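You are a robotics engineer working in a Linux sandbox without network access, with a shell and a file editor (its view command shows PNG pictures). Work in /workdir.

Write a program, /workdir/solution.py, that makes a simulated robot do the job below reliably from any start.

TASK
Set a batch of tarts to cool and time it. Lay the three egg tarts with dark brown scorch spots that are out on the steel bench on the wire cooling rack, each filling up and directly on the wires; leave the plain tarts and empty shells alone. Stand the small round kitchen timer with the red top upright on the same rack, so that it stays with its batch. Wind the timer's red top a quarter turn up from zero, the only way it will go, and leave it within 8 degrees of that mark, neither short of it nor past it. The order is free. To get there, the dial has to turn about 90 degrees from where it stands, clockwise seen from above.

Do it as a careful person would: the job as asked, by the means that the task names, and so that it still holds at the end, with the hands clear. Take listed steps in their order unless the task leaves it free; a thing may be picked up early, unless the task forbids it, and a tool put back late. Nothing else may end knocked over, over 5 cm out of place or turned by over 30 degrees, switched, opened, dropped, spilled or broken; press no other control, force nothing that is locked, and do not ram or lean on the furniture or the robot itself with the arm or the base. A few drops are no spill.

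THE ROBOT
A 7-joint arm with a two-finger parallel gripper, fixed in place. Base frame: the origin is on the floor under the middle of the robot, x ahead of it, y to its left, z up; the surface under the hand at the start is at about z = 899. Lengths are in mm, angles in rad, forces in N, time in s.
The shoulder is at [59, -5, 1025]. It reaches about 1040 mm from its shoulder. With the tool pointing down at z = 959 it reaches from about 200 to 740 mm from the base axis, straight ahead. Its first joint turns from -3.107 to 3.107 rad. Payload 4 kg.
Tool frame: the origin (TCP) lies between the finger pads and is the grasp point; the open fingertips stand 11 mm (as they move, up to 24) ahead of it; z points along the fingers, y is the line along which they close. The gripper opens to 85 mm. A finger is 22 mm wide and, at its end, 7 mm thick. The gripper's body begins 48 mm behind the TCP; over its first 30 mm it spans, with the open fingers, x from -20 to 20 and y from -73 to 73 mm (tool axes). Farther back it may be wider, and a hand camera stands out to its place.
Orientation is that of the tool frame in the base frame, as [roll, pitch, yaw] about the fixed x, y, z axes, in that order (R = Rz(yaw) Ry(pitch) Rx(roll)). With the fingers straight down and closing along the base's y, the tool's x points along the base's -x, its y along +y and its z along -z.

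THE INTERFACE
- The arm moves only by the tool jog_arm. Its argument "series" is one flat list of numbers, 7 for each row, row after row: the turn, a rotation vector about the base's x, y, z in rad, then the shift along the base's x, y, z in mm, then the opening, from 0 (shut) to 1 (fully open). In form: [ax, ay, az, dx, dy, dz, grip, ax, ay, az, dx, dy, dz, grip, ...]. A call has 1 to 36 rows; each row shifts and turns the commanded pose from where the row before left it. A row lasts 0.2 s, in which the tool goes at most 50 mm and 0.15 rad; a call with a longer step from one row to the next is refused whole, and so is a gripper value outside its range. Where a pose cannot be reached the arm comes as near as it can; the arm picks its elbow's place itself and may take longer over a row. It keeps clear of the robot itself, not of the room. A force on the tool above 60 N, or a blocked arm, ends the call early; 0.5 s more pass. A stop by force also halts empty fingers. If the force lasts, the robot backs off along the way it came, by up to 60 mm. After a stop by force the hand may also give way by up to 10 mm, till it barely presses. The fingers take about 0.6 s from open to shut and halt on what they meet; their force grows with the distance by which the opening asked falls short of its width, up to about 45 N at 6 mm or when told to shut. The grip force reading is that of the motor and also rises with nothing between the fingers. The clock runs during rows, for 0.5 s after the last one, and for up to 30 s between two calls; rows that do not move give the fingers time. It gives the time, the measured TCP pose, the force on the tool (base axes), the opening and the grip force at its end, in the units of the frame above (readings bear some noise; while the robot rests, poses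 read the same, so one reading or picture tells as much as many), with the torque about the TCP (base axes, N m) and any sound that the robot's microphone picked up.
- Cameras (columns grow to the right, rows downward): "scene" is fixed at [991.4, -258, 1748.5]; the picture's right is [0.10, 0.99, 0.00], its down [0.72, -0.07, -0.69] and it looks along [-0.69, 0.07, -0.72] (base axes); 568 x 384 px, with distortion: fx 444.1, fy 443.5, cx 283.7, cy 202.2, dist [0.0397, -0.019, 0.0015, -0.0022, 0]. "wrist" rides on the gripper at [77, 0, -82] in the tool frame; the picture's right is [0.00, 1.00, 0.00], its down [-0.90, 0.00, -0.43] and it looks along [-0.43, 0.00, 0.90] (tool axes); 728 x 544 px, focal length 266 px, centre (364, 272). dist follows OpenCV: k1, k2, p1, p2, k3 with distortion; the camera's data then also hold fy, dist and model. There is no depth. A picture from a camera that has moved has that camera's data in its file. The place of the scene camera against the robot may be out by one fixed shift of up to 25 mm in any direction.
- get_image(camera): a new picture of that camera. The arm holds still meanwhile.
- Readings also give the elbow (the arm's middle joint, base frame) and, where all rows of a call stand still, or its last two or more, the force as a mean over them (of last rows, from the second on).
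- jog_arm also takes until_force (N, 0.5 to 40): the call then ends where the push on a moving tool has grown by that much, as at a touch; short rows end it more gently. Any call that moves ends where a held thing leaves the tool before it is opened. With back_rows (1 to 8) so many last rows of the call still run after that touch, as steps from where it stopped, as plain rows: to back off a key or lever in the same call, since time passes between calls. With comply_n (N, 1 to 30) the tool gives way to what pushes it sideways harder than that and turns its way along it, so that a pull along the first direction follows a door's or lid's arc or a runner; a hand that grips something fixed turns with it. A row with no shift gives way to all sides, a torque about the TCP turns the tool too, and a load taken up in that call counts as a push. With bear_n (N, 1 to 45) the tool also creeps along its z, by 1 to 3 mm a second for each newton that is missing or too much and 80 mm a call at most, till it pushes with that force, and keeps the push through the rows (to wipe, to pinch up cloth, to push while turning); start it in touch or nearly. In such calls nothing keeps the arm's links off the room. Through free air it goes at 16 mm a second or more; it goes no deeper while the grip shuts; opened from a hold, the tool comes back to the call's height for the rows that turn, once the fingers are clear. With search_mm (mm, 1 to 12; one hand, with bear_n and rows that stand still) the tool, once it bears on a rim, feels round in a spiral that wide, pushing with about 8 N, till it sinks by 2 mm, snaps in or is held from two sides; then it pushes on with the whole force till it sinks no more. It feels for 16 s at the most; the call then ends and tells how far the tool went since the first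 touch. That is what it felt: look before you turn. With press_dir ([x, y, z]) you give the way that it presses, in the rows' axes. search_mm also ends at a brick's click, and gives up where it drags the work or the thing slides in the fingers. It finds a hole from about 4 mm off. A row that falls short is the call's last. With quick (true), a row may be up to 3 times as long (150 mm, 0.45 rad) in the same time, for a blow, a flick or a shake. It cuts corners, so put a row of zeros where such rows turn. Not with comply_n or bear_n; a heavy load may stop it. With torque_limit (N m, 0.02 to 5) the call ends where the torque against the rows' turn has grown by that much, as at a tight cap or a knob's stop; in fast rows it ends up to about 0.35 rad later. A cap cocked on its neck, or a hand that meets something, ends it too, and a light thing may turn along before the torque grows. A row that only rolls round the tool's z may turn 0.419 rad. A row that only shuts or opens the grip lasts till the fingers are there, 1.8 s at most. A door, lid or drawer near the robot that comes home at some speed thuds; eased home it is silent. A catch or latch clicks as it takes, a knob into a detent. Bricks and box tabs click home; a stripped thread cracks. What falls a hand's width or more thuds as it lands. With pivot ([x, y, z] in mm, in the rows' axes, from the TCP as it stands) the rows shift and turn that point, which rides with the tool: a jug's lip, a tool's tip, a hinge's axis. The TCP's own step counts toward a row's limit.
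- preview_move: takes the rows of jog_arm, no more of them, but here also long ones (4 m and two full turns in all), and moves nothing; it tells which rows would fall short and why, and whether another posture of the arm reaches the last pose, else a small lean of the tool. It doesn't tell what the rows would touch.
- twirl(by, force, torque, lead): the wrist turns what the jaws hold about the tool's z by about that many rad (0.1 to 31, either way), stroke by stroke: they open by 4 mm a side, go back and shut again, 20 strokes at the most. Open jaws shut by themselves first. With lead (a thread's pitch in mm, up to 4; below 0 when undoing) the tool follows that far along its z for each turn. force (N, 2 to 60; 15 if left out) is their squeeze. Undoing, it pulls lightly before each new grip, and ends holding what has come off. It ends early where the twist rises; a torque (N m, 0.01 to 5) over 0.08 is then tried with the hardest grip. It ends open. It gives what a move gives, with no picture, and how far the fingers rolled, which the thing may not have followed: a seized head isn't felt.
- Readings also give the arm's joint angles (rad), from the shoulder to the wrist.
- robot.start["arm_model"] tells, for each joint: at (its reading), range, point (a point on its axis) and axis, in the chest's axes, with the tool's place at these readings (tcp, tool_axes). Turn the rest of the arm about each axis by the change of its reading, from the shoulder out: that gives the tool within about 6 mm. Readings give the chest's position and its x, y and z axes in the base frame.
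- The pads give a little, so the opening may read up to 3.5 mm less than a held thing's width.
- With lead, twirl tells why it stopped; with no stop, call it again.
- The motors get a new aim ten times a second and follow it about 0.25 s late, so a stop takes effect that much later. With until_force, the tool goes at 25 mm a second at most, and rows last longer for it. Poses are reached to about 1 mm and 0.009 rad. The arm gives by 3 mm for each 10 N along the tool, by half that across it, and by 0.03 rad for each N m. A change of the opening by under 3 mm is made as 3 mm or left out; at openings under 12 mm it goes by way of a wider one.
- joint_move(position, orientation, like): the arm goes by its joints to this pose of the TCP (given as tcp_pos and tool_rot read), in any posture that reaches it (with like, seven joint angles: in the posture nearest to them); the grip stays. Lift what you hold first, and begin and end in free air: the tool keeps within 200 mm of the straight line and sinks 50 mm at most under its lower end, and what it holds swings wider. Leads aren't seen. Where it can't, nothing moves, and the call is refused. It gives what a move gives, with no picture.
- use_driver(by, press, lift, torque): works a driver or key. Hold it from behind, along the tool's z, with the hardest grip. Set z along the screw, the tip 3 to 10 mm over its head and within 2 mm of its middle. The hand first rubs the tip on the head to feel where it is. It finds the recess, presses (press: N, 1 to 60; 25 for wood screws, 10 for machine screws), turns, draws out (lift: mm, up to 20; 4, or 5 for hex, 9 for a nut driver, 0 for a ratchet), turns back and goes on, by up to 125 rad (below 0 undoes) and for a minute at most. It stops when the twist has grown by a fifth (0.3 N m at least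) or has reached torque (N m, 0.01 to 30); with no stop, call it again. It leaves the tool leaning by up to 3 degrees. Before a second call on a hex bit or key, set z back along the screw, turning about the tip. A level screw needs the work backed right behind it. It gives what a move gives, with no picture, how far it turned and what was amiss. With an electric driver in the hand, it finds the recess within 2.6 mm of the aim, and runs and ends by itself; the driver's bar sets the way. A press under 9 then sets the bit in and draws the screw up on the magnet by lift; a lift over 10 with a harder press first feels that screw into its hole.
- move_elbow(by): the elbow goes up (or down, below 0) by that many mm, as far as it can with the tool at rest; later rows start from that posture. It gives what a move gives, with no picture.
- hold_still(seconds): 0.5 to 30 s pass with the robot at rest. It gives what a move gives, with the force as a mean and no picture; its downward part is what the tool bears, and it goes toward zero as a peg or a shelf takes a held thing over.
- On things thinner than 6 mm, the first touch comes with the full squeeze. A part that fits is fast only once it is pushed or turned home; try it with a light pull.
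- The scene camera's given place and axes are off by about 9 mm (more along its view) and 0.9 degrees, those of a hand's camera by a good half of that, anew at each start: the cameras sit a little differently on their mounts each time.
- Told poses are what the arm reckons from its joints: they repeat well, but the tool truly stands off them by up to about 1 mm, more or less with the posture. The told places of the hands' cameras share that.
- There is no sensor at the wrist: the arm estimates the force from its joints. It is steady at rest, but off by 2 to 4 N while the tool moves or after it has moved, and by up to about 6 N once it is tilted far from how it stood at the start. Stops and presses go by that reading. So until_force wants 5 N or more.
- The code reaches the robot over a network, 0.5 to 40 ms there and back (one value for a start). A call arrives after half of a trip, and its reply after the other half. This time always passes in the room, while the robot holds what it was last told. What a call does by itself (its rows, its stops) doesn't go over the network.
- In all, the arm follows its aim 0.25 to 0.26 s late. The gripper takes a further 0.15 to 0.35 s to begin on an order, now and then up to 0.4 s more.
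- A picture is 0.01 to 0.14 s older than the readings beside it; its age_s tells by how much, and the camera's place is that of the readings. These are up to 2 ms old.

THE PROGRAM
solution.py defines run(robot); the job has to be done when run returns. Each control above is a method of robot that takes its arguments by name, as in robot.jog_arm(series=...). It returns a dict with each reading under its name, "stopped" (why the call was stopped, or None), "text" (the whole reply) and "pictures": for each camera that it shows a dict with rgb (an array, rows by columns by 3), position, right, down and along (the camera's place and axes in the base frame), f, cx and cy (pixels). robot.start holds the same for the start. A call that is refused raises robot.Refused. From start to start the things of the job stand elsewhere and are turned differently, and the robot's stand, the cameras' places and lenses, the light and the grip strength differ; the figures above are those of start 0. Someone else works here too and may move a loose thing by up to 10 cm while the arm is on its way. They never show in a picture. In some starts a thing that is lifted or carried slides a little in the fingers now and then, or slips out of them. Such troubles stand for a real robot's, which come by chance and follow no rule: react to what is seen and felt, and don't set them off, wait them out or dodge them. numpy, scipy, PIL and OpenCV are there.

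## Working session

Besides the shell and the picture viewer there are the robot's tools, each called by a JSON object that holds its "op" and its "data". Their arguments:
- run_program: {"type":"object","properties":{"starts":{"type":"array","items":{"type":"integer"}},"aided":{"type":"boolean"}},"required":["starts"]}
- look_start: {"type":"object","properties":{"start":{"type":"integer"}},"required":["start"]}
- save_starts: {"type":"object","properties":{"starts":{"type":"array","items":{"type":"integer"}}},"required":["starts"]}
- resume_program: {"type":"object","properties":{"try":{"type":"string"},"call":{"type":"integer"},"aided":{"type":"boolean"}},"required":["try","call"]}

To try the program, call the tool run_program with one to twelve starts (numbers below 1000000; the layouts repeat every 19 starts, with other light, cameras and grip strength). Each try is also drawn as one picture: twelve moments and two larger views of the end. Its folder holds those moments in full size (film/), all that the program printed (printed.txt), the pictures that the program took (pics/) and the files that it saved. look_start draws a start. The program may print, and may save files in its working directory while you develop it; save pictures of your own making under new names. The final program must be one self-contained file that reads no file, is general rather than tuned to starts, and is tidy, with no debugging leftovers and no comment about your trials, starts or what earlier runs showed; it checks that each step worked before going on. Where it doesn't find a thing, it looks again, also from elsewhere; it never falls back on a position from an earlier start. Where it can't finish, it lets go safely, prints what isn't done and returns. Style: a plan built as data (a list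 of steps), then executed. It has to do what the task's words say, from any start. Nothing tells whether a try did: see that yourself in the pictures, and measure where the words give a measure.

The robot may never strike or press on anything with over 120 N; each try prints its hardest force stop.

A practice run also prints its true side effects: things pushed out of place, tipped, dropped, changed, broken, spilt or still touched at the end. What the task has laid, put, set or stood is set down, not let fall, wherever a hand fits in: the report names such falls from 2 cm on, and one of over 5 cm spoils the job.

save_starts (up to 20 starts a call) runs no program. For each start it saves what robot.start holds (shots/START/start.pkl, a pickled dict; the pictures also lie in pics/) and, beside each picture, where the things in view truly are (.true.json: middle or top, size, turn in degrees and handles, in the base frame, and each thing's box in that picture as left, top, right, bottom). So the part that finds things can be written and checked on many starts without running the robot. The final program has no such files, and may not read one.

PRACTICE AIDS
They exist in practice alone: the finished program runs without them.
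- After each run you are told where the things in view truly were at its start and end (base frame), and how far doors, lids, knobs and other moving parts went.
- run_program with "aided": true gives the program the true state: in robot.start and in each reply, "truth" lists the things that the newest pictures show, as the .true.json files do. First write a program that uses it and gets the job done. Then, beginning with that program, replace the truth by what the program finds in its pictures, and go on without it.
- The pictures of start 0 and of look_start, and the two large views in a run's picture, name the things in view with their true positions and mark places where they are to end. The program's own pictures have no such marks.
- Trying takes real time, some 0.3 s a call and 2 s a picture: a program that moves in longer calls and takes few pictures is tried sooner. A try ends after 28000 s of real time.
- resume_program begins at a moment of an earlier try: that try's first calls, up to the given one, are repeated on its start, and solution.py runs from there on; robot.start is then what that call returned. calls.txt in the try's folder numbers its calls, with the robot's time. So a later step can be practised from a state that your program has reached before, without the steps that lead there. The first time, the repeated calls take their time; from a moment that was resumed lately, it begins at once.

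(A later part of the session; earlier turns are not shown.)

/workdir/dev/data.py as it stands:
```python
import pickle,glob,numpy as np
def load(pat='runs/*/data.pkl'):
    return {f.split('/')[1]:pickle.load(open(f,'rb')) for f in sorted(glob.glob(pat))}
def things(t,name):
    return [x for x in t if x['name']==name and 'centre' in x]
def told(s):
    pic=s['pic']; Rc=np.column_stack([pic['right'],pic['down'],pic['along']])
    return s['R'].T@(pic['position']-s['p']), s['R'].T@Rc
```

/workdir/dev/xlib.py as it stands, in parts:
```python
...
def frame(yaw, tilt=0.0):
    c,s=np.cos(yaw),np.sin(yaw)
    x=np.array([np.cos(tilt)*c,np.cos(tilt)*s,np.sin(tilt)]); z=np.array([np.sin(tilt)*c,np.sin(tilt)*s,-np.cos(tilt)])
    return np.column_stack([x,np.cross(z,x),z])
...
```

View /workdir/dev/m.png

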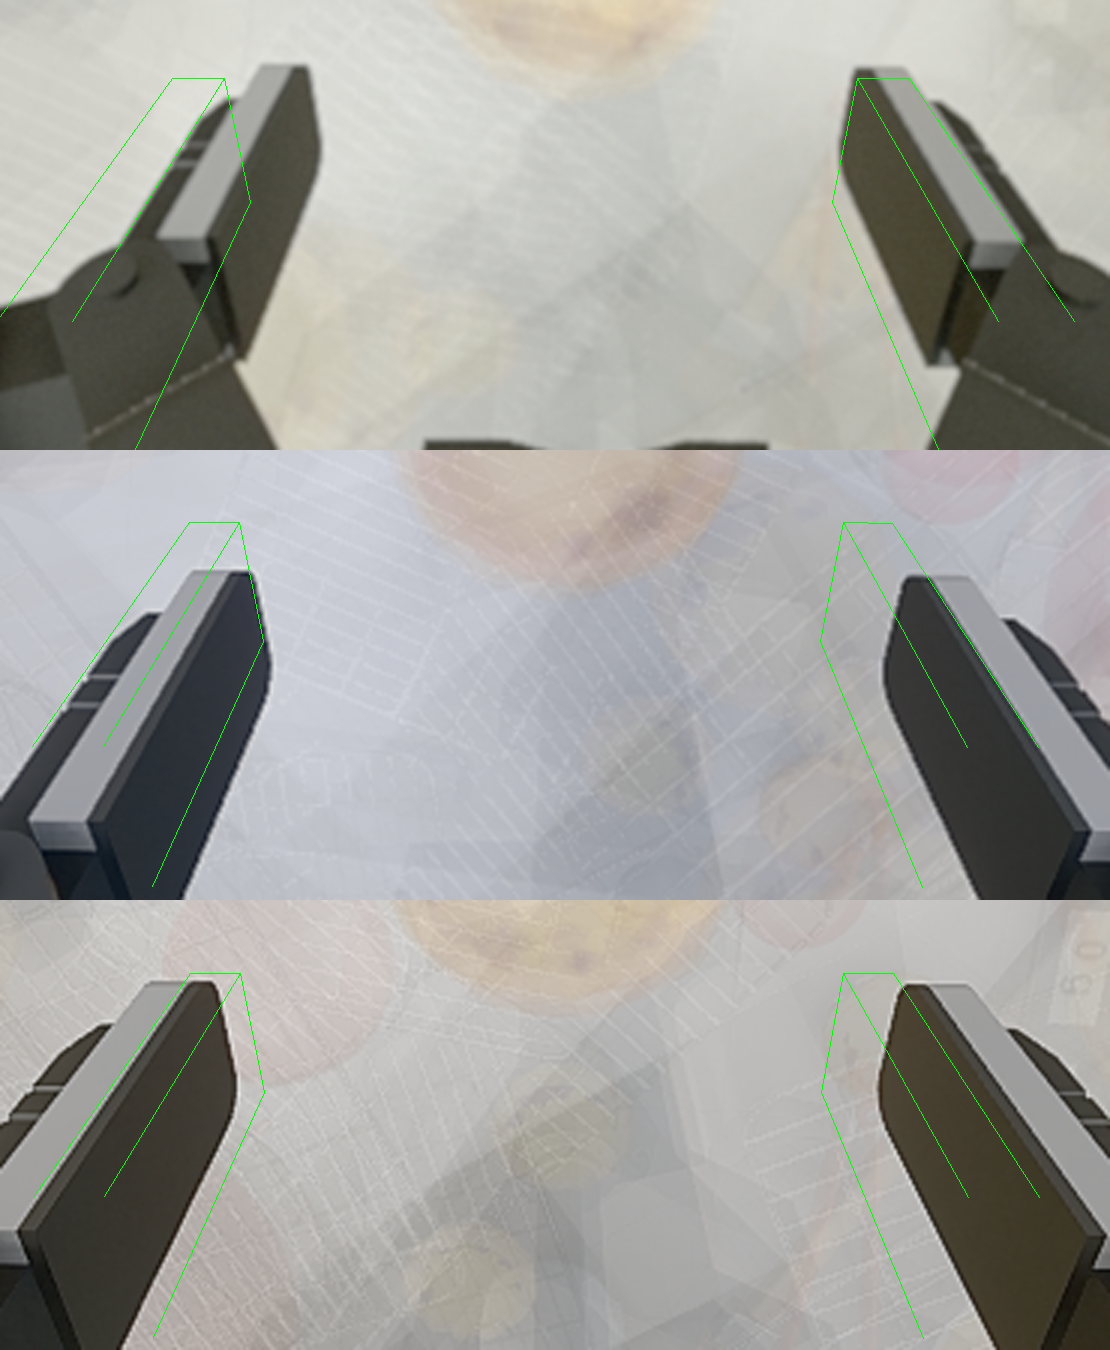

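```bash
cd /workdir; cat > dev/ba.py <<'E'
from data import *
import cv2,time
from scipy.optimize import least_squares
from scipy.spatial.transform import Rotation as Rot
np.set_printoptions(precision=2,suppress=True,linewidth=150)
def calib(shots,free_f=True,verbose=False):
    t0=np.mean([told(s)[0] for s in shots],0); R0=Rot.from_matrix([told(s)[1] for s in shots]).mean().as_matrix()
    sift=cv2.SIFT_create(nfeatures=1500,contrastThreshold=0.02)
    G=[cv2.cvtColor(s['pic']['rgb'],cv2.COLOR_RGB2GRAY) for s in shots]
    mask=np.full(G[0].shape,255,np.uint8); mask[300:]=0
    mask[300:400,310:420]=255
    F=[sift.detectAndCompute(g,mask) for g in G]
    bf=cv2.BFMatcher(); I=[];J=[];A=[];B=[]
    for i in range(len(shots)):
        for j in range(i):
            if np.linalg.norm(shots[i]['p']-shots[j]['p'])>520 or F[i][1] is None or F[j][1] is None: continue
            for m,n in bf.knnMatch(F[i][1],F[j][1],k=2):
                if m.distance<0.7*n.distance:
                    I.append(i);J.append(j);A.append(F[i][0][m.queryIdx].pt);B.append(F[j][0][m.trainIdx].pt)
    I,J,A,B=map(np.array,(I,J,A,B))
    C=np.array([s['pic']['position'] for s in shots]); RC=np.array([np.column_stack([s['pic']['right'],s['pic']['down'],s['pic']['along']]) for s in shots])
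    def rays(x,U,K):
        n=(U-[364+x[8],272+x[9]])/(265.6*(1+x[6])); n=n*(1+x[7]*(n**2).sum(1,keepdims=True))
        d=np.c_[n,np.ones(len(n))]@Rot.from_rotvec(x[3:6]).as_matrix().T
        d/=np.linalg.norm(d,axis=1,keepdims=True)
        return C[K]+RC[K]@x[:3], np.einsum('nij,nj->ni',RC[K],d)
    def res(x,k):
        o1,d1=rays(x,A[k],I[k]);o2,d2=rays(x,B[k],J[k]); b=o2-o1
        n1=np.cross(b,d1);n2=np.cross(b,d2)
        return 265.6*(n1*d2).sum(1)/np.sqrt((n1**2).sum(1)+(n2**2).sum(1))
    sig=np.array([8,8,8,.015,.015,.015]+([.03,.03,3,3] if free_f else [1e-6]*4))
    x=np.zeros(10); k=np.abs(res(x,slice(None)))<15
    for sc in (4,1.5,0.6):
        r=least_squares(lambda x:np.r_[res(x,k),x/sig*0.3],x,loss='cauchy',f_scale=sc,x_scale=sig); x=r.x
        k=np.abs(res(x,slice(None)))<4*sc
    return x,R0,t0,k.sum(),np.median(np.abs(res(x,k)))
if __name__=='__main__':
  for name,d in load().items():
    for sh,ff in ((d['shots'],True),(d['shots'],False),(d['shots'][:6],False)):
        x,R0,t0,n,med=calib(sh,ff)
        print(name,'tool pos',t0+R0@x[:3],'cam d',x[:3],'rot deg',np.degrees(x[3:6]),'f,k %.4f %.4f'%tuple(x[6:8]),x[8:],n,'%.2f'%med)
E
python3 dev/ba.py
```

```text
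004_start20 tool pos [ 84.79  -4.83 -95.55] cam d [ -6.46  -0.99 -20.77] rot deg [ 0.78 -1.11 -0.22] f,k 0.0033 -0.0154 [-4.15 -6.12] 241 0.55
004_start20 tool pos [ 84.62  -4.55 -93.44] cam d [ -6.18  -1.75 -18.8 ] rot deg [-0.53 -0.36 -0.12] f,k 0.0000 -0.0000 [-0.  0.] 240 0.53
004_start20 tool pos [ 79.75   1.5  -74.95] cam d [-0.16 -5.32  0.08] rot deg [-0.32  0.25  0.53] f,k 0.0000 0.0000 [-0. -0.] 24 0.26
004_start22 tool pos [ 75.88  -3.43 -74.2 ] cam d [-5.17 -2.05  7.61] rot deg [-0.29 -0.51 -0.2 ] f,k 0.0063 0.0017 [-0.97  1.55] 658 0.10
004_start22 tool pos [ 76.49  -3.45 -72.1 ] cam d [-5.18 -3.51  9.24] rot deg [-0.18 -0.36 -0.18] f,k 0.0000 0.0000 [-0.  0.] 658 0.10
004_start22 tool pos [ 73.04   1.77 -83.47] cam d [0.11 4.54 0.51] rot deg [ 0.56  2.73 -0.11] f,k 0.0000 -0.0000 [ 0. -0.] 28 0.26
004_start24 tool pos [ 67.85   0.36 -73.25] cam d [-1.35  4.72 12.02] rot deg [ 0.51  0.03 -0.3 ] f,k 0.0043 -0.0004 [ 0.42 -0.13] 220 0.25
004_start24 tool pos [ 67.75   0.31 -72.32] cam d [-1.41  4.41 12.9 ] rot deg [ 0.42 -0.04 -0.32] f,k 0.0000 -0.0000 [ 0. -0.] 218 0.26
004_start24 tool pos [ 76.01   1.74 -86.21] cam d [ 0.15  2.88 -3.2 ] rot deg [-0.94  0.72  0.37] f,k 0.0000 0.0000 [-0. -0.] 15 0.52
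004_start25 tool pos [ 77.28   1.82 -82.8 ] cam d [ 0.11  0.3  -0.7 ] rot deg [-0.36  0.42 -0.38] f,k 0.0039 -0.0017 [ 0.28 -0.17] 399 0.20
004_start25 tool pos [ 77.1   1.7 -81.1] cam d [-0.   -0.26  0.91] rot deg [-0.47  0.38 -0.38] f,k 0.0000 -0.0000 [-0. -0.] 398 0.19
004_start25 tool pos [ 72.62   3.22 -82.98] cam d [1.42 4.57 1.13] rot deg [-0.17  0.21 -0.37] f,k -0.0000 -0.0000 [0. 0.] 34 0.45
004_start27 tool pos [ 70.2   -0.2  -79.54] cam d [-1.86  5.3   5.34] rot deg [-0.26  0.03  0.22] f,k 0.0086 0.0035 [-0.61  2.07] 580 0.23
004_start27 tool pos [ 70.8   -0.13 -78.07] cam d [-1.8   4.12  6.41] rot deg [-0.05  0.08  0.26] f,k 0.0000 0.0000 [-0.  0.] 577 0.25
004_start27 tool pos [ 74.06   2.18 -83.09] cam d [0.44 3.34 0.46] rot deg [ 0.59 -5.31 -0.79] f,k 0.0000 0.0000 [0. 0.] 49 0.91
```

```bash
cd /workdir; cat > dev/t2.py <<'E'
from ba import *
from scipy import ndimage as ndi
from scipy.optimize import minimize
D=load(); cal={}
for k,d in D.items():
    x,R0,t0,n,med=calib(d['shots'],False)
    ims=np.array([cv2.cvtColor(s['pic']['rgb'],cv2.COLOR_RGB2GRAY) for s in d['shots'][:6]]).astype(np.float32)
    cal[k]=(t0+R0@x[:3],R0@Rot.from_rotvec(x[3:6]).as_matrix(),t0,R0,ims.mean(0))
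pickle.dump(cal,open('dev/cal.pkl','wb'))
# back-project the mean image on planes x=+11 and x=-11 and y=42.6
tiles=[]
for k in list(cal)[1:]:
    t,R,_,_,m=cal[k]; row=[]
    for X in (11,-11):
        y,z=np.meshgrid(np.arange(20,80,.2),np.arange(20,-60,-.2))
        P=np.stack([np.full_like(y,X),y,z],-1); c=(P-t)@R
        o=cv2.remap(np.sqrt(m/255)*255,(364+265.6*c[...,0]/c[...,2]).astype('f'),(272+265.6*c[...,1]/c[...,2]).astype('f'),cv2.INTER_CUBIC).clip(0,255).astype(np.uint8)
        o=cv2.cvtColor(o,cv2.COLOR_GRAY2BGR); o[::50,::3]=(0,200,0); o[::3,::50]=(0,200,0); row.append(o)
    tiles.append(np.vstack(row))
cv2.imwrite('dev/m.png',np.hstack(tiles))
E
python3 dev/t2.py
```

```text
(no output)
```

View /workdir/dev/m.png

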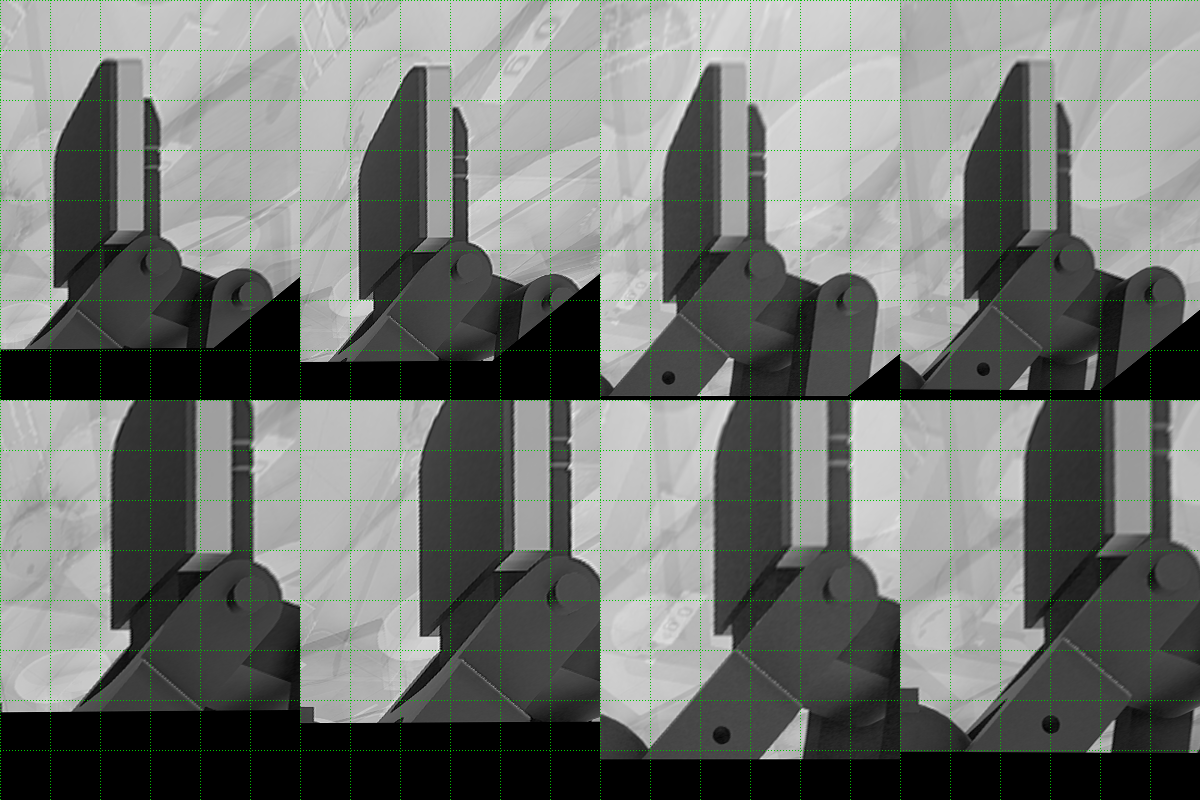

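```bash
cd /workdir; cat > dev/p0_head.py <<'E'
"""Sets three scorched egg tarts and a kitchen timer on the cooling rack and winds the timer.

Lengths are in mm, angles in rad unless a name says degrees. Everything is found with the wrist
camera, whose mount is first calibrated against the robot's own fingers.
"""
import itertools
from dataclasses import dataclass

import cv2
import numpy as np
from scipy import ndimage, optimize
from scipy.spatial.transform import Rotation

UP = np.array([0.0, 0.0, 1.0])

# The robot.
SHOULDER = np.array([60.0, 0.0, 1025.0])
TOOL_LENGTH = 310.0            # wrist centre to TCP
OPEN = 85.0
NOMINAL_BENCH = 899.0          # good to about 1 cm; the camera refines it

# Outline of an open finger pad as the hand camera sees it: (start, end, outward direction), tool frame.
PAD_EDGES = [
    ((11.0, 43.0, 7.5), (11.0, 48.0, 7.5), (0, 0, 1)),
    ((5.0, 42.6, 10.5), (-5.0, 42.6, 10.5), (0, -1, 0)),
    ((-11.0, 42.6, 3.0), (-11.0, 42.6, -10.0), (0, -1, 0)),
    ((-11.0, 42.6, -11.0), (-11.0, 42.6, -24.0), (0, -1, 0)),
    ((-11.0, 43.2, -26.2), (-11.0, 45.5, -26.2), (0, 0, -1)),
    ((8.0, 54.7, -4.0), (8.0, 54.7, -20.0), (0, 1, 0)),
]

# The rack.
RACK_HALF = np.array([200.0, 130.0])
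RACK_HEIGHT = 18.0


@dataclass(frozen=True)
class Kind:
    """Shape of a round thing; heights count from its foot."""
    name: str
    radius: float
    height: float
    rings: tuple               # (radius, height) of the circles that span its coloured part
    face: float                # height at which the coloured part is widest
    grasp: float               # height of the TCP when holding it


TART = Kind("tart", 36.5, 31.0, ((32.0, 29.5), (35.0, 26.0), (33.0, 21.0)), 26.0, 24.0)
TIMER = Kind("timer", 31.0, 61.0, ((31.0, 48.0), (30.0, 53.0), (19.0, 61.0)), 52.0, 36.0)


def heading(angle):
    return np.array([np.cos(angle), np.sin(angle), 0.0])


def azimuth(point):
    return np.arctan2(point[1] - SHOULDER[1], point[0] - SHOULDER[0])


def wrap(angle):
    return (angle + np.pi) % (2 * np.pi) - np.pi


def flat_distance(a, b):
    return np.linalg.norm((np.asarray(a) - b)[..., :2], axis=-1)


def tool_axes(yaw, tilt=0.0):
    """Fingers down with the camera on the side of yaw, then swung out that way by tilt."""
    x = np.cos(tilt) * heading(yaw) + np.sin(tilt) * UP
    z = np.sin(tilt) * heading(yaw) - np.cos(tilt) * UP
    return np.column_stack([x, np.cross(z, x), z])


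def hand_boxes(gap):
    """The gripper as boxes (low corner, high corner) in the tool frame."""
    half, ahead = gap / 2, min(13.0, 0.33 * (OPEN - gap))
    boxes = [((-20, -36, -78), (20, 36, -48))]
    for side in (-1, 1):
        boxes.append(((-11, side * half, ahead - 28), (11, side * (half + 11), ahead + 11)))
        boxes.append(((-17, side * (half - 6), ahead - 40), (17, side * (half + 28), ahead - 26)))
        boxes.append(((-20, side * 20, -72), (20, side * 73, ahead - 40)))
    return np.array(boxes, float)


def box_points(box, counts=(2, 2, 2)):
    return np.array(list(itertools.product(*(np.linspace(a, b, n) for a, b, n in zip(*box, counts)))))

E
cat > dev/p1_vision.py <<'E'

# ---------------------------------------------------------------------------------------------
# Seeing
# ---------------------------------------------------------------------------------------------

class View:
    """A wrist picture with the pose of the camera and of the hand."""

    def __init__(self, picture, tcp, axes, gap, mount_shift):
        self.rgb = picture["rgb"].astype(np.float32)
        self.grey = self.rgb.mean(axis=2)
        self.f, self.centre = picture["f"], np.array([picture["cx"], picture["cy"]]) - 0.5
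        self.axes = np.column_stack([picture["right"], picture["down"], picture["along"]])
        self.told_origin = np.asarray(picture["position"], float)
        self.tcp, self.tool, self.gap = tcp, axes, gap
        self.set_mount(mount_shift)

    def set_mount(self, shift):
        """Applies the camera's offset from its told place and works out what the hand hides."""
        self.origin = self.told_origin + self.axes @ shift
        free = np.ones(self.grey.shape, np.uint8)
        for box in hand_boxes(self.gap):
            corners = self.project(box_points(box) @ self.tool.T + self.tcp)
            cv2.fillConvexPoly(free, cv2.convexHull(corners.round().astype(np.int32)), 0)
        self.free = cv2.erode(free, np.ones((5, 5), np.uint8), borderValue=0).astype(np.float32)
        self.colour = self._balanced()

    def _balanced(self):
        """The picture with its colour cast taken out, judged by the greyish pixels."""
        top, low = self.rgb.max(axis=2), self.rgb.min(axis=2)
        greyish = (self.free > 0) & (low > 0.65 * top) & (low > 50) & (top < 245)
        if greyish.sum() < 1000:
            return self.rgb
        cast = np.median(self.rgb[greyish] / self.grey[greyish][:, None], axis=0)
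        fade = np.clip((255 - low) / 25, 0, 1)[..., None]      # burnt-out pixels have no cast
        return self.rgb / (1 + (cast - 1) * fade)

    def project(self, points):
        local = (points - self.origin) @ self.axes
        return self.centre + self.f * local[..., :2] / np.maximum(local[..., 2:], 1.0)

    def at(self, image, points):
        """Values of an image of this view at points of the room."""
        return sample(image, self.project(points))


def sample(image, pixels):
    grid = pixels.astype(np.float32).reshape(-1, pixels.shape[-2], 2)
    values = cv2.remap(image, grid, None, cv2.INTER_LINEAR, borderValue=0)
    return values.reshape(pixels.shape[:-1] + image.shape[2:])


def level_grid(centre, half, step, z):
    """A square of level points; the first index runs along x, the second along y."""
    ticks = np.arange(-half, half + step / 2, step)
    x, y = np.meshgrid(centre[0] + ticks, centre[1] + ticks, indexing="ij")
    return np.stack([x, y, np.full_like(x, z)], axis=-1)


def calibrate_mount(views):
    """Finds the camera's shift (camera axes) that lays the pad outline on the open fingers."""
    view = views[0]
    points, outward = [], []
    for (start, end, out), side in itertools.product(PAD_EDGES, (-1, 1)):
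        points.append(np.linspace(start, end, 8) * [1, side, 1])
        outward.append(np.linspace(end, end, 8) * [1, side, 1] * 0 + np.array(out) * [1, side, 1])
    origin = np.mean([v.tool.T @ (v.told_origin - v.tcp) for v in views], axis=0)
    axes = np.mean([v.tool.T @ v.axes for v in views], axis=0)
    points, outward = (np.vstack(points) - origin) @ axes, np.vstack(outward) @ axes
    mean = np.mean([v.grey for v in views], axis=0)
    mean = (mean / np.median(mean)).astype(np.float32)

    def contrast(shifts, image, width):
        def pixels(local):
            return view.centre + view.f * local[..., :2] / local[..., 2:]
        local = points - shifts[:, None]
        inner, outer = (sample(image, pixels(local + s * width * outward)) for s in (-1, 1))
        return np.sqrt(np.maximum(outer - inner, 0) + 0.02).mean(axis=1)

    shifts = box_points(((-18, -18, -36), (18, 18, 36)), (25, 25, 37))
    soft = cv2.GaussianBlur(mean, (0, 0), 1.5)
    shift = shifts[np.argmax(contrast(shifts, soft, 1.2))]
    sharp = cv2.GaussianBlur(mean, (0, 0), 0.7)
    for reach in (3.0, 1.0, 0.3):
        shifts = shift + box_points(((-reach,) * 3, (reach,) * 3), (13, 13, 13))
        shift = shifts[np.argmax(contrast(shifts, sharp, 0.4))]
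    return shift


def colour_mask(view, kind):
    """Pixels with the golden colour of a tart, or the red of the timer's top."""
    r, g, b = cv2.split(cv2.GaussianBlur(view.colour, (0, 0), 0.8))
    saturation = (r - np.minimum(g, b)) / (r + 10)
    hue = (g - b) / np.maximum(r - b, 1)
    if kind is TIMER:
        return ((saturation > 0.25) & (hue < 0.25) & (r - g > 25)).astype(np.float32)
    return ((r - b > 0.33 * (r + 10)) & (hue > 0.15) & (hue < 1.15)).astype(np.float32)


def round_patches(view, kind, floor):
    """Rough feet of the round patches in a picture that have the colour and size of a kind."""
    step = 3.0
    grid = level_grid(view.origin, 660, step, floor + kind.face)
    mask, free = view.at(colour_mask(view, kind) * view.free, grid), view.at(view.free, grid)
    radius = np.linalg.norm(level_grid((0, 0), 60, step, 0), axis=-1) / kind.radius

    def share(image, zone):
        return cv2.filter2D(image, -1, (zone / zone.sum()).astype(np.float32))

    disc, ring = radius < 0.85, (radius > 1.15) & (radius < 1.45)
    score = share(mask, disc) - share(mask, ring) / np.maximum(share(free, ring), 0.3)
    score[share(free, radius < 1.0) < 0.85] = 0
    score = cv2.GaussianBlur(score, (0, 0), 1.5)
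    peaks = (score > 0.5) & (score == ndimage.maximum_filter(score, 17))
    return [point - kind.face * UP for point in grid[peaks]]


def fit_outline(view, kind, foot, height_doubt):
    """Fits a thing's shape to its outline. Returns its foot and the share of outline that fits."""
    r, g, b = cv2.split(view.colour)
    chroma = cv2.GaussianBlur(r - (g if kind is TIMER else b), (0, 0), 0.7)
    turn = np.linspace(0, 2 * np.pi, 120, endpoint=False)
    circle = np.stack([np.cos(turn), np.sin(turn), 0 * turn], axis=1)
    shape = np.vstack([radius * circle + height * UP for radius, height in kind.rings])
    normals = circle[::2, :2]
    expected, foot = foot[2], np.array(foot, float)
    for window in (10.0, 6.0, 4.0, 3.0):
        rim = shape[np.argmax(view.project(shape + foot) @ normals.T, axis=0)] + foot
        pixels = view.project(rim)
        scale = view.f / ((rim - view.origin) @ view.axes[:, 2]).mean()
        offsets = np.linspace(-1, 1, 41) * max(window * scale, 2.5)
        line = pixels[:, None] + offsets[:, None] * normals[:, None]
        drop = sample(chroma, line - 0.7 * normals[:, None]) - sample(chroma, line + 0.7 * normals[:, None])
        edge = offsets[np.argmax(drop * np.hanning(61)[10:-10], axis=1)] / scale
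        seen = (sample(view.free, line).min(axis=1) > 0.5) & (drop.max(axis=1) > 5)
        if seen.sum() < 12:
            return foot, 0.0
        slopes = np.stack([((view.project(rim + d) - pixels) * normals).sum(axis=1) for d in np.eye(3)], 1) / scale
        change = np.zeros(3)
        for _ in range(6):
            weight = seen / (1 + ((edge - slopes @ change) / (0.25 * window)) ** 2)
            pull = np.array([1e-3, 1e-3, 4.0 / height_doubt ** 2])
            change = np.linalg.solve(slopes.T * weight @ slopes + np.diag(pull),
                                     slopes.T @ (weight * edge) + pull * (expected - foot[2]) * UP)
        foot += change
    return foot, float(np.mean(seen & (np.abs(edge - slopes @ change) < 2.0)))


def scorched_share(view, foot):
    """The share of a tart's top that is far darker and browner than the rest of it."""
    grid = level_grid(foot, 30, 1.0, foot[2] + TART.face)
    inside = (flat_distance(grid, foot) < 29) & (view.at(view.free, grid) > 0.5)
    if inside.sum() < 500:
        return 0.0
    r, g, b = view.at(view.colour, grid)[inside].T
    return float(np.mean((g < 0.55 * np.median(g)) & (g / (r + 1) < 0.8 * np.median(g / (r + 1)))))

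E
cat > dev/t3.py <<'E'
from data import *
import time
exec(open('dev/p0_head.py').read()+open('dev/p1_vision.py').read())
np.set_printoptions(precision=1,suppress=True,linewidth=150)
cal=pickle.load(open('dev/cal.pkl','rb'))
for name,d in load().items():
    V=[View(s['pic'],s['p'],s['R'],85.2,np.zeros(3)) for s in d['shots']]
    t=time.time(); sh=calibrate_mount(V[:6]); sh2=calibrate_mount(V[6:])
    if name in cal:
        tt,R,t0,R0,_=cal[name]; print(name,sh,sh2,'sift',R0.T@(tt-t0),'rot',np.degrees(Rotation.from_matrix(R0.T@R).as_rotvec()),'%.2fs'%(time.time()-t))
    z0=things(d['truth0'],'kitchen timer')[0]['foot_top_z'][0]
    for v,s in zip(V,d['shots']):
        v.set_mount(sh); out=''
        for kind,nm in ((TART,'portuguese egg tart'),(TIMER,'kitchen timer')):
            T=np.array([x['centre'][:2]+[z0] for x in things(s['truth'],nm)])
            for f in round_patches(v,kind,899):
                f,q=fit_outline(v,kind,f,15)
                e=f-T[np.argmin(flat_distance(T,f))]
                out+=' | %s %s q%.2f'%(kind.name[:3],e if np.linalg.norm(e)<40 else 'X',q)+(' s%.3f'%scorched_share(v,f) if kind is TART else '')
        if name[-2:] in('25','20'): print('  ',s['tag'],out)
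E
python3 dev/t3.py
```

```text
004_start20 [ -6.1   1.  -16.6] [ -6.2   0.9 -16.7] sift [ -6.2  -1.8 -18.8] rot [-0.5 -0.4 -0.1] 0.43s
   survey  | tar [-1.1  0.9  4.7] q1.00 s0.019 | tim [11.6  6.5 -7.4] q1.00
   survey  | tar [ 2.7 -4.9  9.6] q0.82 s0.031 | tar X q1.00 s0.000 | tim [4.  4.2 0.8] q0.80
   survey  | tar [11.4 31.4  3. ] q0.00 s0.031 | tar X q0.88 s0.000 | tar X q0.83 s0.000
   survey  | tar [ 4.5  2.8 11.3] q1.00 s0.087
   survey  | tar [-2.5 -4.1 13.3] q1.00 s0.110 | tar [-2.1  2.  12.6] q1.00 s0.040
   survey  | tar X q0.42 s0.000 | tar X q0.48 s0.012
   look_tart  | tar [-2.5 -0.6  5.5] q1.00 s0.059
   pre_tart  | tar [-0.3 -1.1  2.7] q1.00 s0.071
   look_tart  | tar [ 1.2 -2.3  6.4] q1.00 s0.142 | tar [ 1.6  4.7 10. ] q0.75 s0.083
   pre_tart  | tar [ 1.3 -1.8  4. ] q1.00 s0.163
   rack  | tar [ 6.  14.6 14.7] q1.00 s0.060 | tar [ 2.5 -9.4  3.1] q1.00 s0.033
   look_tart  | tar [ 1.7 -1.8  1.2] q1.00 s0.044 | tim [ 5.2 -0.1 -2.1] q1.00
   pre_tart  | tar [1.  0.2 2.5] q1.00 s0.060
   look_timer  | tar X q0.00 s0.038 | tim [ 3.8  2.6 -3.9] q1.00
   pre_timer  | tar X q0.00 s0.055 | tim [ 2.1 -0.6 -2.7] q1.00
004_start22 [-5.  -2.8  9.3] [-5.  -2.7  9.1] sift [-5.2 -3.5  9.2] rot [-0.2 -0.4 -0.2] 0.34s
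004_start24 [-2.3  3.5 14.5] [-2.2  3.5 14.6] sift [-1.4  4.4 12.9] rot [ 0.4 -0.  -0.3] 0.38s
004_start25 [1.3 1.1 2.5] [1.6 0.8 2.6] sift [-0.  -0.3  0.9] rot [-0.5  0.4 -0.4] 0.33s
   survey  | tar X q0.22 s0.000
   survey  | tar [-3.4  4.4  2.5] q1.00 s0.024
   survey  | tar [0.  1.9 3. ] q1.00 s0.047 | tim [  1.7  -4.1 -10.2] q1.00
   survey  | tar X q0.57 s0.000 | tar X q1.00 s0.160 | tar X q0.83 s0.000 | tar X q0.77 s0.000 | tim [ 4.1  1.8 -4.9] q1.00
   survey  | tar X q0.48 s0.000 | tar X q0.53 s0.000
   survey  | tar [2.2 9.3 9.7] q1.00 s0.062 | tar [-4.1 15.4 13.4] q1.00 s0.169
   look_tart  | tar [0.5 3.2 6.2] q1.00 s0.074 | tar [-6.   9.  11.1] q1.00 s0.166
   pre_tart  | tar [-0.   1.6  2.7] q1.00 s0.084 | tar [-7.5  8.1  8.5] q1.00 s0.172
   look_tart  | tar X q0.65 s0.000 | tar X q0.37 s0.000 | tar [-0.3  5.9  9.1] q1.00 s0.157
   pre_tart  | tar X q0.30 s0.011 | tar X q0.38 s0.000 | tar [0.4 2.8 5.1] q1.00 s0.160
   rack  | tar [ 7.  31.1 -4.7] q0.18 s0.002 | tar [ 5.4  2.8 -0.8] q0.52 s0.036
   look_tart  | tar [1.7 1.  2.1] q1.00 s0.057 | tim [-0.9 -1.8 -2.2] q1.00
   pre_tart  | tar [1.4 0.9 1.7] q1.00 s0.060 | tim [-1.3  0.2  1.8] q1.00
   look_timer  | tar [ 3.1 -2.6  6.3] q0.98 s0.063 | tar X q1.00 s0.245 | tim [ 0.9  0.8 -3.6] q1.00
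   pre_timer  | tar X q1.00 s0.016 | tar [ 2.7 -5.1  7. ] q0.55 s0.070 | tim [-0.2  0.6 -0.8] q1.00
004_start27 [-4.   4.5  6. ] [-3.9  4.3  6.2] sift [-1.8  4.1  6.4] rot [-0.   0.1  0.3] 0.30s
```

```bash
cd /workdir; cat > dev/conv.py <<'E'
import pickle,numpy as np,sys
from scipy.spatial.transform import Rotation as Rot
for r in ('002_start9','003_start7'):
    log=pickle.load(open(f'runs/{r}/log.pkl','rb')); out=[]
    for tag,d in log:
        if 'tcp_pos' in d: p=np.array(d['tcp_pos']);R=Rot.from_euler('xyz',d['tool_rot']).as_matrix();gap=d['finger_gap']
        if 'wrist' in d.get('pictures',{}) and gap>84: out.append(dict(tag='x',p=p,R=R,pic=d['pictures']['wrist'],truth=d['truth']))
    pickle.dump(dict(truth0=log[0][1]['truth'],shots=out),open(f'runs/{r}/data.pkl','wb'))
E
python3 dev/conv.py
cat > dev/t4.py <<'E'
from data import *
src=open('dev/p0_head.py').read()+open('dev/p1_vision.py').read()
src=src.replace("        foot += change\n","        foot += change\n        global DBG; DBG=((pixels*normals).sum(1)+edge*scale,normals,seen,scale)\n")
exec(src)
np.set_printoptions(precision=2,suppress=True,linewidth=150)
obs={'tart':[],'timer':[]}; crops=[]; runs=[]
for name,d in load().items():
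    V=[View(s['pic'],s['p'],s['R'],85.2,np.zeros(3)) for s in d['shots']]
    sh=calibrate_mount(V[:6]); runs.append(name)
    for v,s in zip(V,d['shots']):
        v.set_mount(sh)
        for kind,nm in ((TART,'portuguese egg tart'),(TIMER,'kitchen timer')):
            T=np.array([x['centre'][:2]+[x['foot_top_z'][0]] for x in things(s['truth'],nm)],float)
            for f in round_patches(v,kind,T[0,2]):
                f,q=fit_outline(v,kind,f,15); t=T[np.argmin(flat_distance(T,f))]
                if np.linalg.norm(f-t)<30:
                    if q>0.9: obs[kind.name].append((v,t,len(runs)-1)+DBG)
                elif q>0.5:
                    u=v.project(f+26*UP).astype(int); sc=scorched_share(v,f)
                    if sc>0.01:
                        c=cv2.getRectSubPix(s['pic']['rgb'],(90,90),tuple(map(float,u))); c=cv2.resize(c,None,fx=2,fy=2); cv2.putText(c,'%.2f q%.1f z%d'%(sc,q,f[2]-t[2]),(2,14),0,0.5,(0,255,0)); crops.append(c)
cv2.imwrite('dev/m.png',np.hstack(crops[:9])[...,::-1])
turn=np.linspace(0,2*np.pi,180,endpoint=False); circle=np.stack([np.cos(turn),np.sin(turn),0*turn],1)
def res(x):
    out=[]; dt=x[12:15]; rots=x[15:].reshape(-1,3)
    for ki,k in enumerate(('tart','timer')):
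        shape=np.vstack([r*circle+h*UP for r,h in x[6*ki:6*ki+6].reshape(3,2)])
        for v,t,ri,sup,n,seen,scale in obs[k]:
            loc=(shape+t-v.origin-v.tool@dt)@v.axes; piv=np.array([0,30,100.])
            loc=(loc-piv)@Rotation.from_rotvec(rots[ri]).as_matrix()+piv
            px=v.centre+v.f*loc[:,:2]/loc[:,2:]
            out.append(((px@n.T).max(0)-sup)[seen]/max(scale,1.0))
    return np.r_[np.concatenate(out),(x-x0)/sig]
x0=np.r_[np.ravel(TART.rings),np.ravel(TIMER.rings),np.zeros(3+3*len(runs))]; sig=np.r_[np.full(15,1.0),np.full(3*len(runs),0.004)]
r=optimize.least_squares(res,x0,loss='soft_l1',f_scale=0.7,x_scale=sig,diff_step=None,max_nfev=25)
print({k:len(v) for k,v in obs.items()},r.x[:6],r.x[6:12],'dt',r.x[12:15],'rms',np.std(r.fun)); print(np.degrees(r.x[15:]).reshape(-1,3))
E
time python3 dev/t4.py
```

```text
{'tart': 80, 'timer': 48} [33.06 27.79 35.8  24.81 34.15 19.34] [30.52 48.99 28.49 55.29 19.29 61.41] dt [-0.29  0.08  1.09] rms 0.7016962741871257
[[ 0.57  0.06  0.12]
 [-0.01  0.02 -0.26]
 [-0.09 -0.47 -0.17]
 [-0.13 -0.54  0.02]
 [ 0.27  0.27 -0.45]
 [-0.26  0.32 -0.27]
 [ 0.01  0.3   0.11]]
real	0m29.623s
user	0m30.489s
sys	0m1.844s
```

View /workdir/dev/m.png

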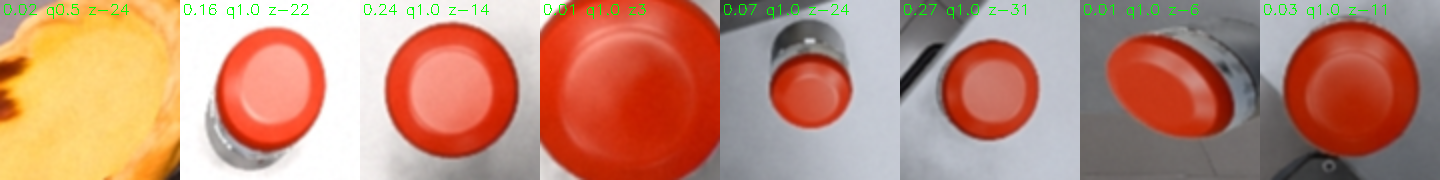

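```bash
cd /workdir; python3 - <<'E'
s=open('dev/p0_head.py').read()
a=s.index("PAD_EDGES = ["); b=s.index("# The rack.")
s=s[:a]+'''PAD_EDGES = [
    ((10.7, 43.0, 8.5), (10.7, 48.0, 8.5), (0, 0, 1)),
    ((4.7, 42.6, 11.5), (-5.3, 42.6, 11.5), (0, -1, 0)),
    ((-11.3, 42.6, 4.0), (-11.3, 42.6, -9.0), (0, -1, 0)),
    ((-11.3, 42.6, -10.0), (-11.3, 42.6, -23.0), (0, -1, 0)),
    ((-11.3, 43.2, -25.2), (-11.3, 45.5, -25.2), (0, 0, -1)),
    ((7.7, 54.7, -3.0), (7.7, 54.7, -19.0), (0, 1, 0)),
]

'''+s[b:]
s=s.replace("((32.0, 29.5), (35.0, 26.0), (33.0, 21.0)), 26.0","((33.1, 27.8), (35.8, 24.8), (34.2, 19.3)), 25.0").replace("((31.0, 48.0), (30.0, 53.0), (19.0, 61.0))","((30.5, 49.0), (28.5, 55.3), (19.3, 61.4))")
open('dev/p0_head.py','w').write(s)
s=open('dev/p1_vision.py').read()
s=s.replace("np.linspace(end, end, 8) * [1, side, 1] * 0 + np.array(out) * [1, side, 1]","np.tile(out, (8, 1)) * [1, side, 1]")
s=s.replace("(hue < 0.25)","(hue < 0.33)").replace("(hue > 0.15) & (hue < 1.15)","(hue > 0.3) & (hue < 1.15)")
s+='''
@dataclass
class Rack:
    """Middle of the rack's top, and the direction across it that leads away from the robot."""
    centre: np.ndarray
    yaw: float

    def point(self, along, across):
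        return self.centre + along * heading(self.yaw + np.pi / 2) + across * heading(self.yaw)

    def margin(self, points):
        """How far points lie inside the rack's frame."""
        axes = np.column_stack([heading(self.yaw + np.pi / 2), heading(self.yaw)])
        return (RACK_HALF - np.abs((points - self.centre) @ axes)).min(axis=-1)


def sharp_cells(view, grid):
    """The cells of a level grid that a picture shows, and shows finely enough to tell wires."""
    rays = grid - view.origin
    cell_per_pixel = (rays @ view.axes[:, 2]) ** 1.5 / np.sqrt(np.abs(rays[..., 2])) / view.f \\
        if False else np.abs(rays @ view.axes[:, 2]) ** 1.5 / np.sqrt(np.abs(rays[..., 2])) / view.f
    return (view.at(view.free, grid) > 0.99) & (cell_per_pixel < 2.3)


def wire_evidence(views, grid):
    """Per cell of a 2 mm grid: above 0 where there is fine texture, below 0 where it is smooth."""
    total, count = np.zeros(grid.shape[:2], np.float32), np.zeros(grid.shape[:2], np.float32)
    for view in views:
        grey = view.at(cv2.GaussianBlur(view.grey, (0, 0), 0.6), grid)
        local = cv2.GaussianBlur(grey, (0, 0), 1.8)
        detail = cv2.GaussianBlur(np.abs(grey - local) / (local + 30), (0, 0), 1.8)
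        coloured = view.at(colour_mask(view, TART) + colour_mask(view, TIMER), grid) > 0.2
        seen = ndimage.minimum_filter(sharp_cells(view, grid) & ~coloured, 7) & (local < 250)
        total += seen * np.clip(np.log((detail + 1e-4) / 0.016), -1, 1)
        count += seen
    return total / np.maximum(count, 1)


def find_rack(views, around, half, known=None):
    """The rack's pose where a frame of its size holds the most wire texture, or None.

    A pose that is known already is kept unless the pictures clearly speak against it."""
    grid = level_grid(around, half, 2.0, around[2])
    evidence = wire_evidence(views, grid)
    coarse = cv2.blur(evidence, (3, 3))[::3, ::3]
    middle = (len(coarse) - 1) / 2

    def worth(rack):
        return float((evidence * np.clip(rack.margin(grid) / 2 + 0.5, 0, 1)).sum()) / RACK_HALF.prod()

    best, found = -np.inf, None
    for yaw in np.radians(np.arange(0, 180, 2.0)):
        turn = np.array([[np.cos(yaw), -np.sin(yaw)], [np.sin(yaw), np.cos(yaw)]])
        turned = ndimage.affine_transform(coarse, turn, middle - turn @ [middle, middle], order=1)
        score = ndimage.uniform_filter(turned, (RACK_HALF[::-1] / 3).round().astype(int), mode="constant")
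        cell = np.unravel_index(np.argmax(score), score.shape)
        if score[cell] > best:
            offset = 6.0 * turn @ (np.array(cell) - middle)
            best, found = score[cell], Rack(around + np.append(offset, 0), yaw)
    found.yaw += np.pi * (np.cos(found.yaw - azimuth(found.centre)) < 0)

    def nudged(x):
        return Rack(found.centre + [x[0], x[1], 0], wrap(found.yaw + x[2] / 200))

    start = np.vstack([np.zeros(3), 5 * np.eye(3)])
    found = nudged(optimize.minimize(lambda x: -worth(nudged(x)), start[0], method="Nelder-Mead",
                                     options={"initial_simplex": start, "xatol": 0.5, "maxfev": 80}).x)
    if known is not None and worth(found) < worth(known) + 0.04:
        return known
    return found if worth(found) > 0.15 else None


def bench_direction(views, rack):
    """The direction from the bench's front to its back, from the straight edges in view."""
    grid = level_grid(rack.centre, 700, 2.5, rack.centre[2])
    votes = np.zeros(90)
    for view in views:
        grey = cv2.GaussianBlur(view.at(view.grey, grid), (0, 0), 1.5)
        gx, gy = np.gradient(grey)
        use = ndimage.minimum_filter(sharp_cells(view, grid), 11) & (rack.margin(grid) < -15)
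        use &= (flat_distance(grid, SHOULDER) > 300) & (np.hypot(gx, gy) > 2.5)
        votes += np.bincount(np.degrees(np.arctan2(gy, gx)[use]).round().astype(int) % 90, minlength=90)
    angle = np.radians(np.argmax(ndimage.gaussian_filter1d(votes, 1.5, mode="wrap")))
    return rack.yaw + wrap(4 * (angle - rack.yaw)) / 4


def clutter_points(view, around, floor):
    """Places near a point where something coloured lies: tongs, a board, a brush, food."""
    grid = level_grid(around, 120, 4.0, floor + 18)
    mask = (colour_mask(view, TART) + colour_mask(view, TIMER)) * view.free
    return grid[view.at(mask, grid) > 0.5]

'''
s=s.replace('''(rays @ view.axes[:, 2]) ** 1.5 / np.sqrt(np.abs(rays[..., 2])) / view.f \\
        if False else ''','')
open('dev/p1_vision.py','w').write(s)
E
cat > dev/t5.py <<'E'
from data import *
import time
exec(open('dev/p0_head.py').read()+open('dev/p1_vision.py').read())
np.set_printoptions(precision=1,suppress=True,linewidth=150)
tiles=[]
for name,d in load('runs/004*/data.pkl').items():
    V=[View(s['pic'],s['p'],s['R'],85.2,np.zeros(3)) for s in d['shots']]
    sh=calibrate_mount(V[:6])
    for v in V: v.set_mount(sh)
    K=[x for x in d['truth0'] if 'top' in x][0]; z=K['top'][2]
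    t=time.time(); r=find_rack(V[:6],np.array([250,-100,917.]),660); t=time.time()-t
    e=lambda r:(r.centre-K['top'],'%.1f'%np.degrees(wrap(2*(r.yaw-np.radians(K['yaw']+90)))/2))
    rv=[v for v,s in zip(V,d['shots']) if s['tag']=='rack']
    r2=find_rack(rv,np.r_[r.centre[:2],z],360)
    print(name,e(r),e(r2),'%.1fs'%t,'bench',np.degrees(bench_direction(V[:6],r))-90,[x['yaw'] for x in d['shots'][-1]['truth']+d['truth0'] if x['name'] in('pastry brush','floured pastry board')][:1])
    g=level_grid(r.centre,300,2.0,z)
    tiles.append(np.vstack([wire_evidence(V[:6],g),wire_evidence(rv,g)]))
cv2.imwrite('dev/m.png',(np.hstack(tiles)*127+128).astype(np.uint8))
E
python3 dev/t5.py
```

```text
004_start20 (array([1.5, 1.4, 3. ]), '0.8') (array([ 1.8, -0.8,  0. ]), '-0.1') 1.2s bench -89.0 [-89.0]
004_start22 (array([3.5, 3.9, 8. ]), '0.8') (array([-1.6, -2.1,  0. ]), '-0.0') 1.1s bench -134.0 [-134.0]
004_start24 (array([2.4, 0.1, 3. ]), '-0.3') (array([0.9, 3.5, 0. ]), '-0.6') 1.1s bench -97.0 []
004_start25 (array([-0.4,  2.5, -5. ]), '-0.5') (array([2.8, 1.5, 0. ]), '-0.7') 0.9s bench -137.0 [-137.0]
004_start27 (array([-2.1,  1.8,  0. ]), '-0.5') (array([1.4, 3.2, 0. ]), '-0.1') 1.0s bench -136.0 [-136.0]
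```

View /workdir/dev/m.png

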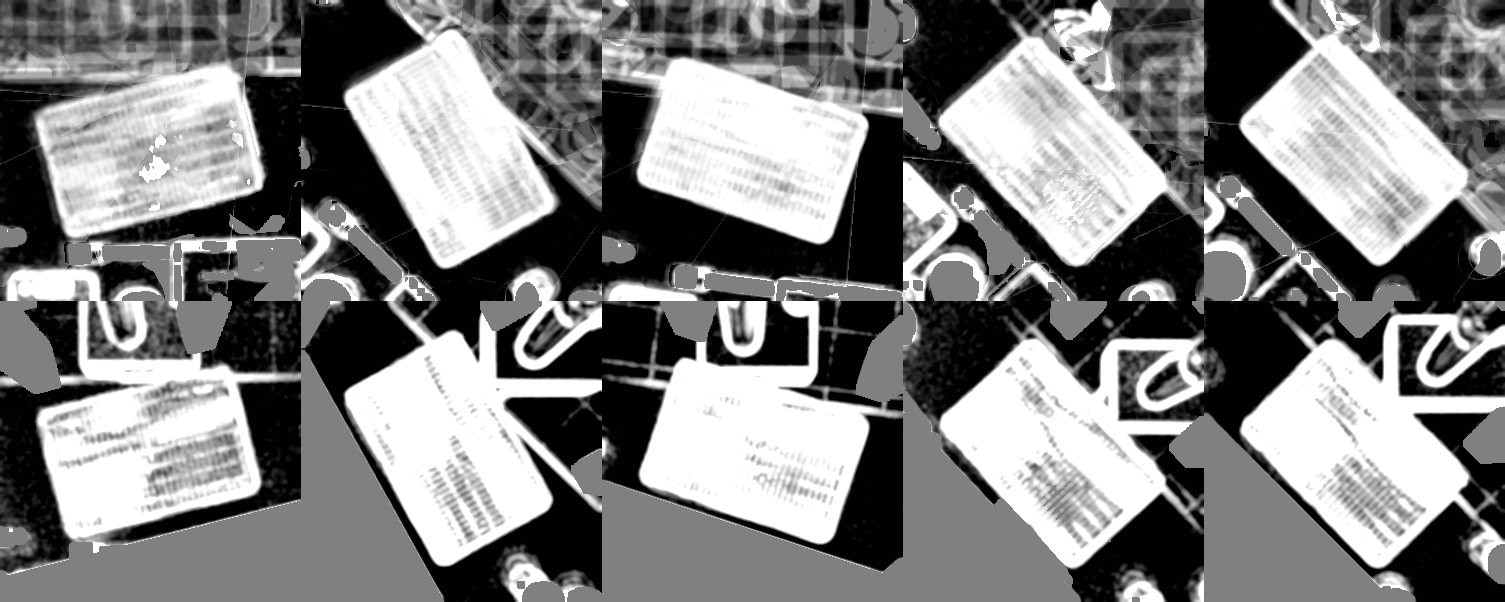

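```bash
cd /workdir; cat > dev/t6.py <<'E'
from data import *
exec(open('dev/p0_head.py').read()+open('dev/p1_vision.py').read())
np.set_printoptions(precision=1,suppress=True,linewidth=150)
d=load('runs/003*/data.pkl')['003_start7']
V=[View(s['pic'],s['p'],s['R'],85.2,np.zeros(3)) for s in d['shots']]
sh=calibrate_mount(V[:6]); rows=[]
for i,(v,s) in enumerate(zip(V,d['shots'])):
    v.set_mount(sh); t=things(s['truth'],'kitchen timer')[0]; T=np.array(t['centre'][:2]+[t['foot_top_z'][0]])
    if T[2]<910 or not 100<flat_distance(v.origin,T)<160: continue
    f,q=fit_outline(v,TIMER,T,3); print(i,f-T,q,t['yaw'],things(s['truth'],'dial')[0]['now'])
    a,z=np.meshgrid(np.radians(np.arange(0,360,.25)),np.arange(52,18,-.4))
    P=f+np.stack([30.7*np.cos(a),30.7*np.sin(a),z],-1)
    o=v.at(v.colour,P); face=np.cos(a-np.arctan2(*(v.origin-f)[1::-1])); o[face<0.5]=0
    o[::25,::20]=(0,255,0); rows.append(o)
cv2.imwrite('dev/m.png',np.vstack([np.maximum.reduce(rows[0:5:2]),np.maximum.reduce(rows[1:5:2]),np.maximum.reduce(rows[5::2]),np.maximum.reduce(rows[6::2])]).clip(0,255).astype(np.uint8)[...,::-1])
E
python3 dev/t6.py
```

```text
6 [ 0.1  0.1 -0.1] 1.0 149.0 0.1
7 [ 0.  -0.3  0.3] 1.0 149.0 0.1
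8 [ 0.1  0.4 -0.2] 1.0 149.0 0.1
9 [0.6 0.7 0.4] 1.0 149.0 0.1
10 [-0.2  1.4  0.7] 1.0 149.0 0.1
14 [ 0.3 -0.5  0.1] 1.0 144.0 84.4
15 [ 0.4 -1.1  0.4] 1.0 144.0 84.1
16 [ 0.4 -0.3 -0.1] 1.0 144.0 83.9
17 [ 0.9 -0.1  0.5] 1.0 144.0 83.6
18 [0.3 0.3 0.4] 1.0 144.0 83.3
```

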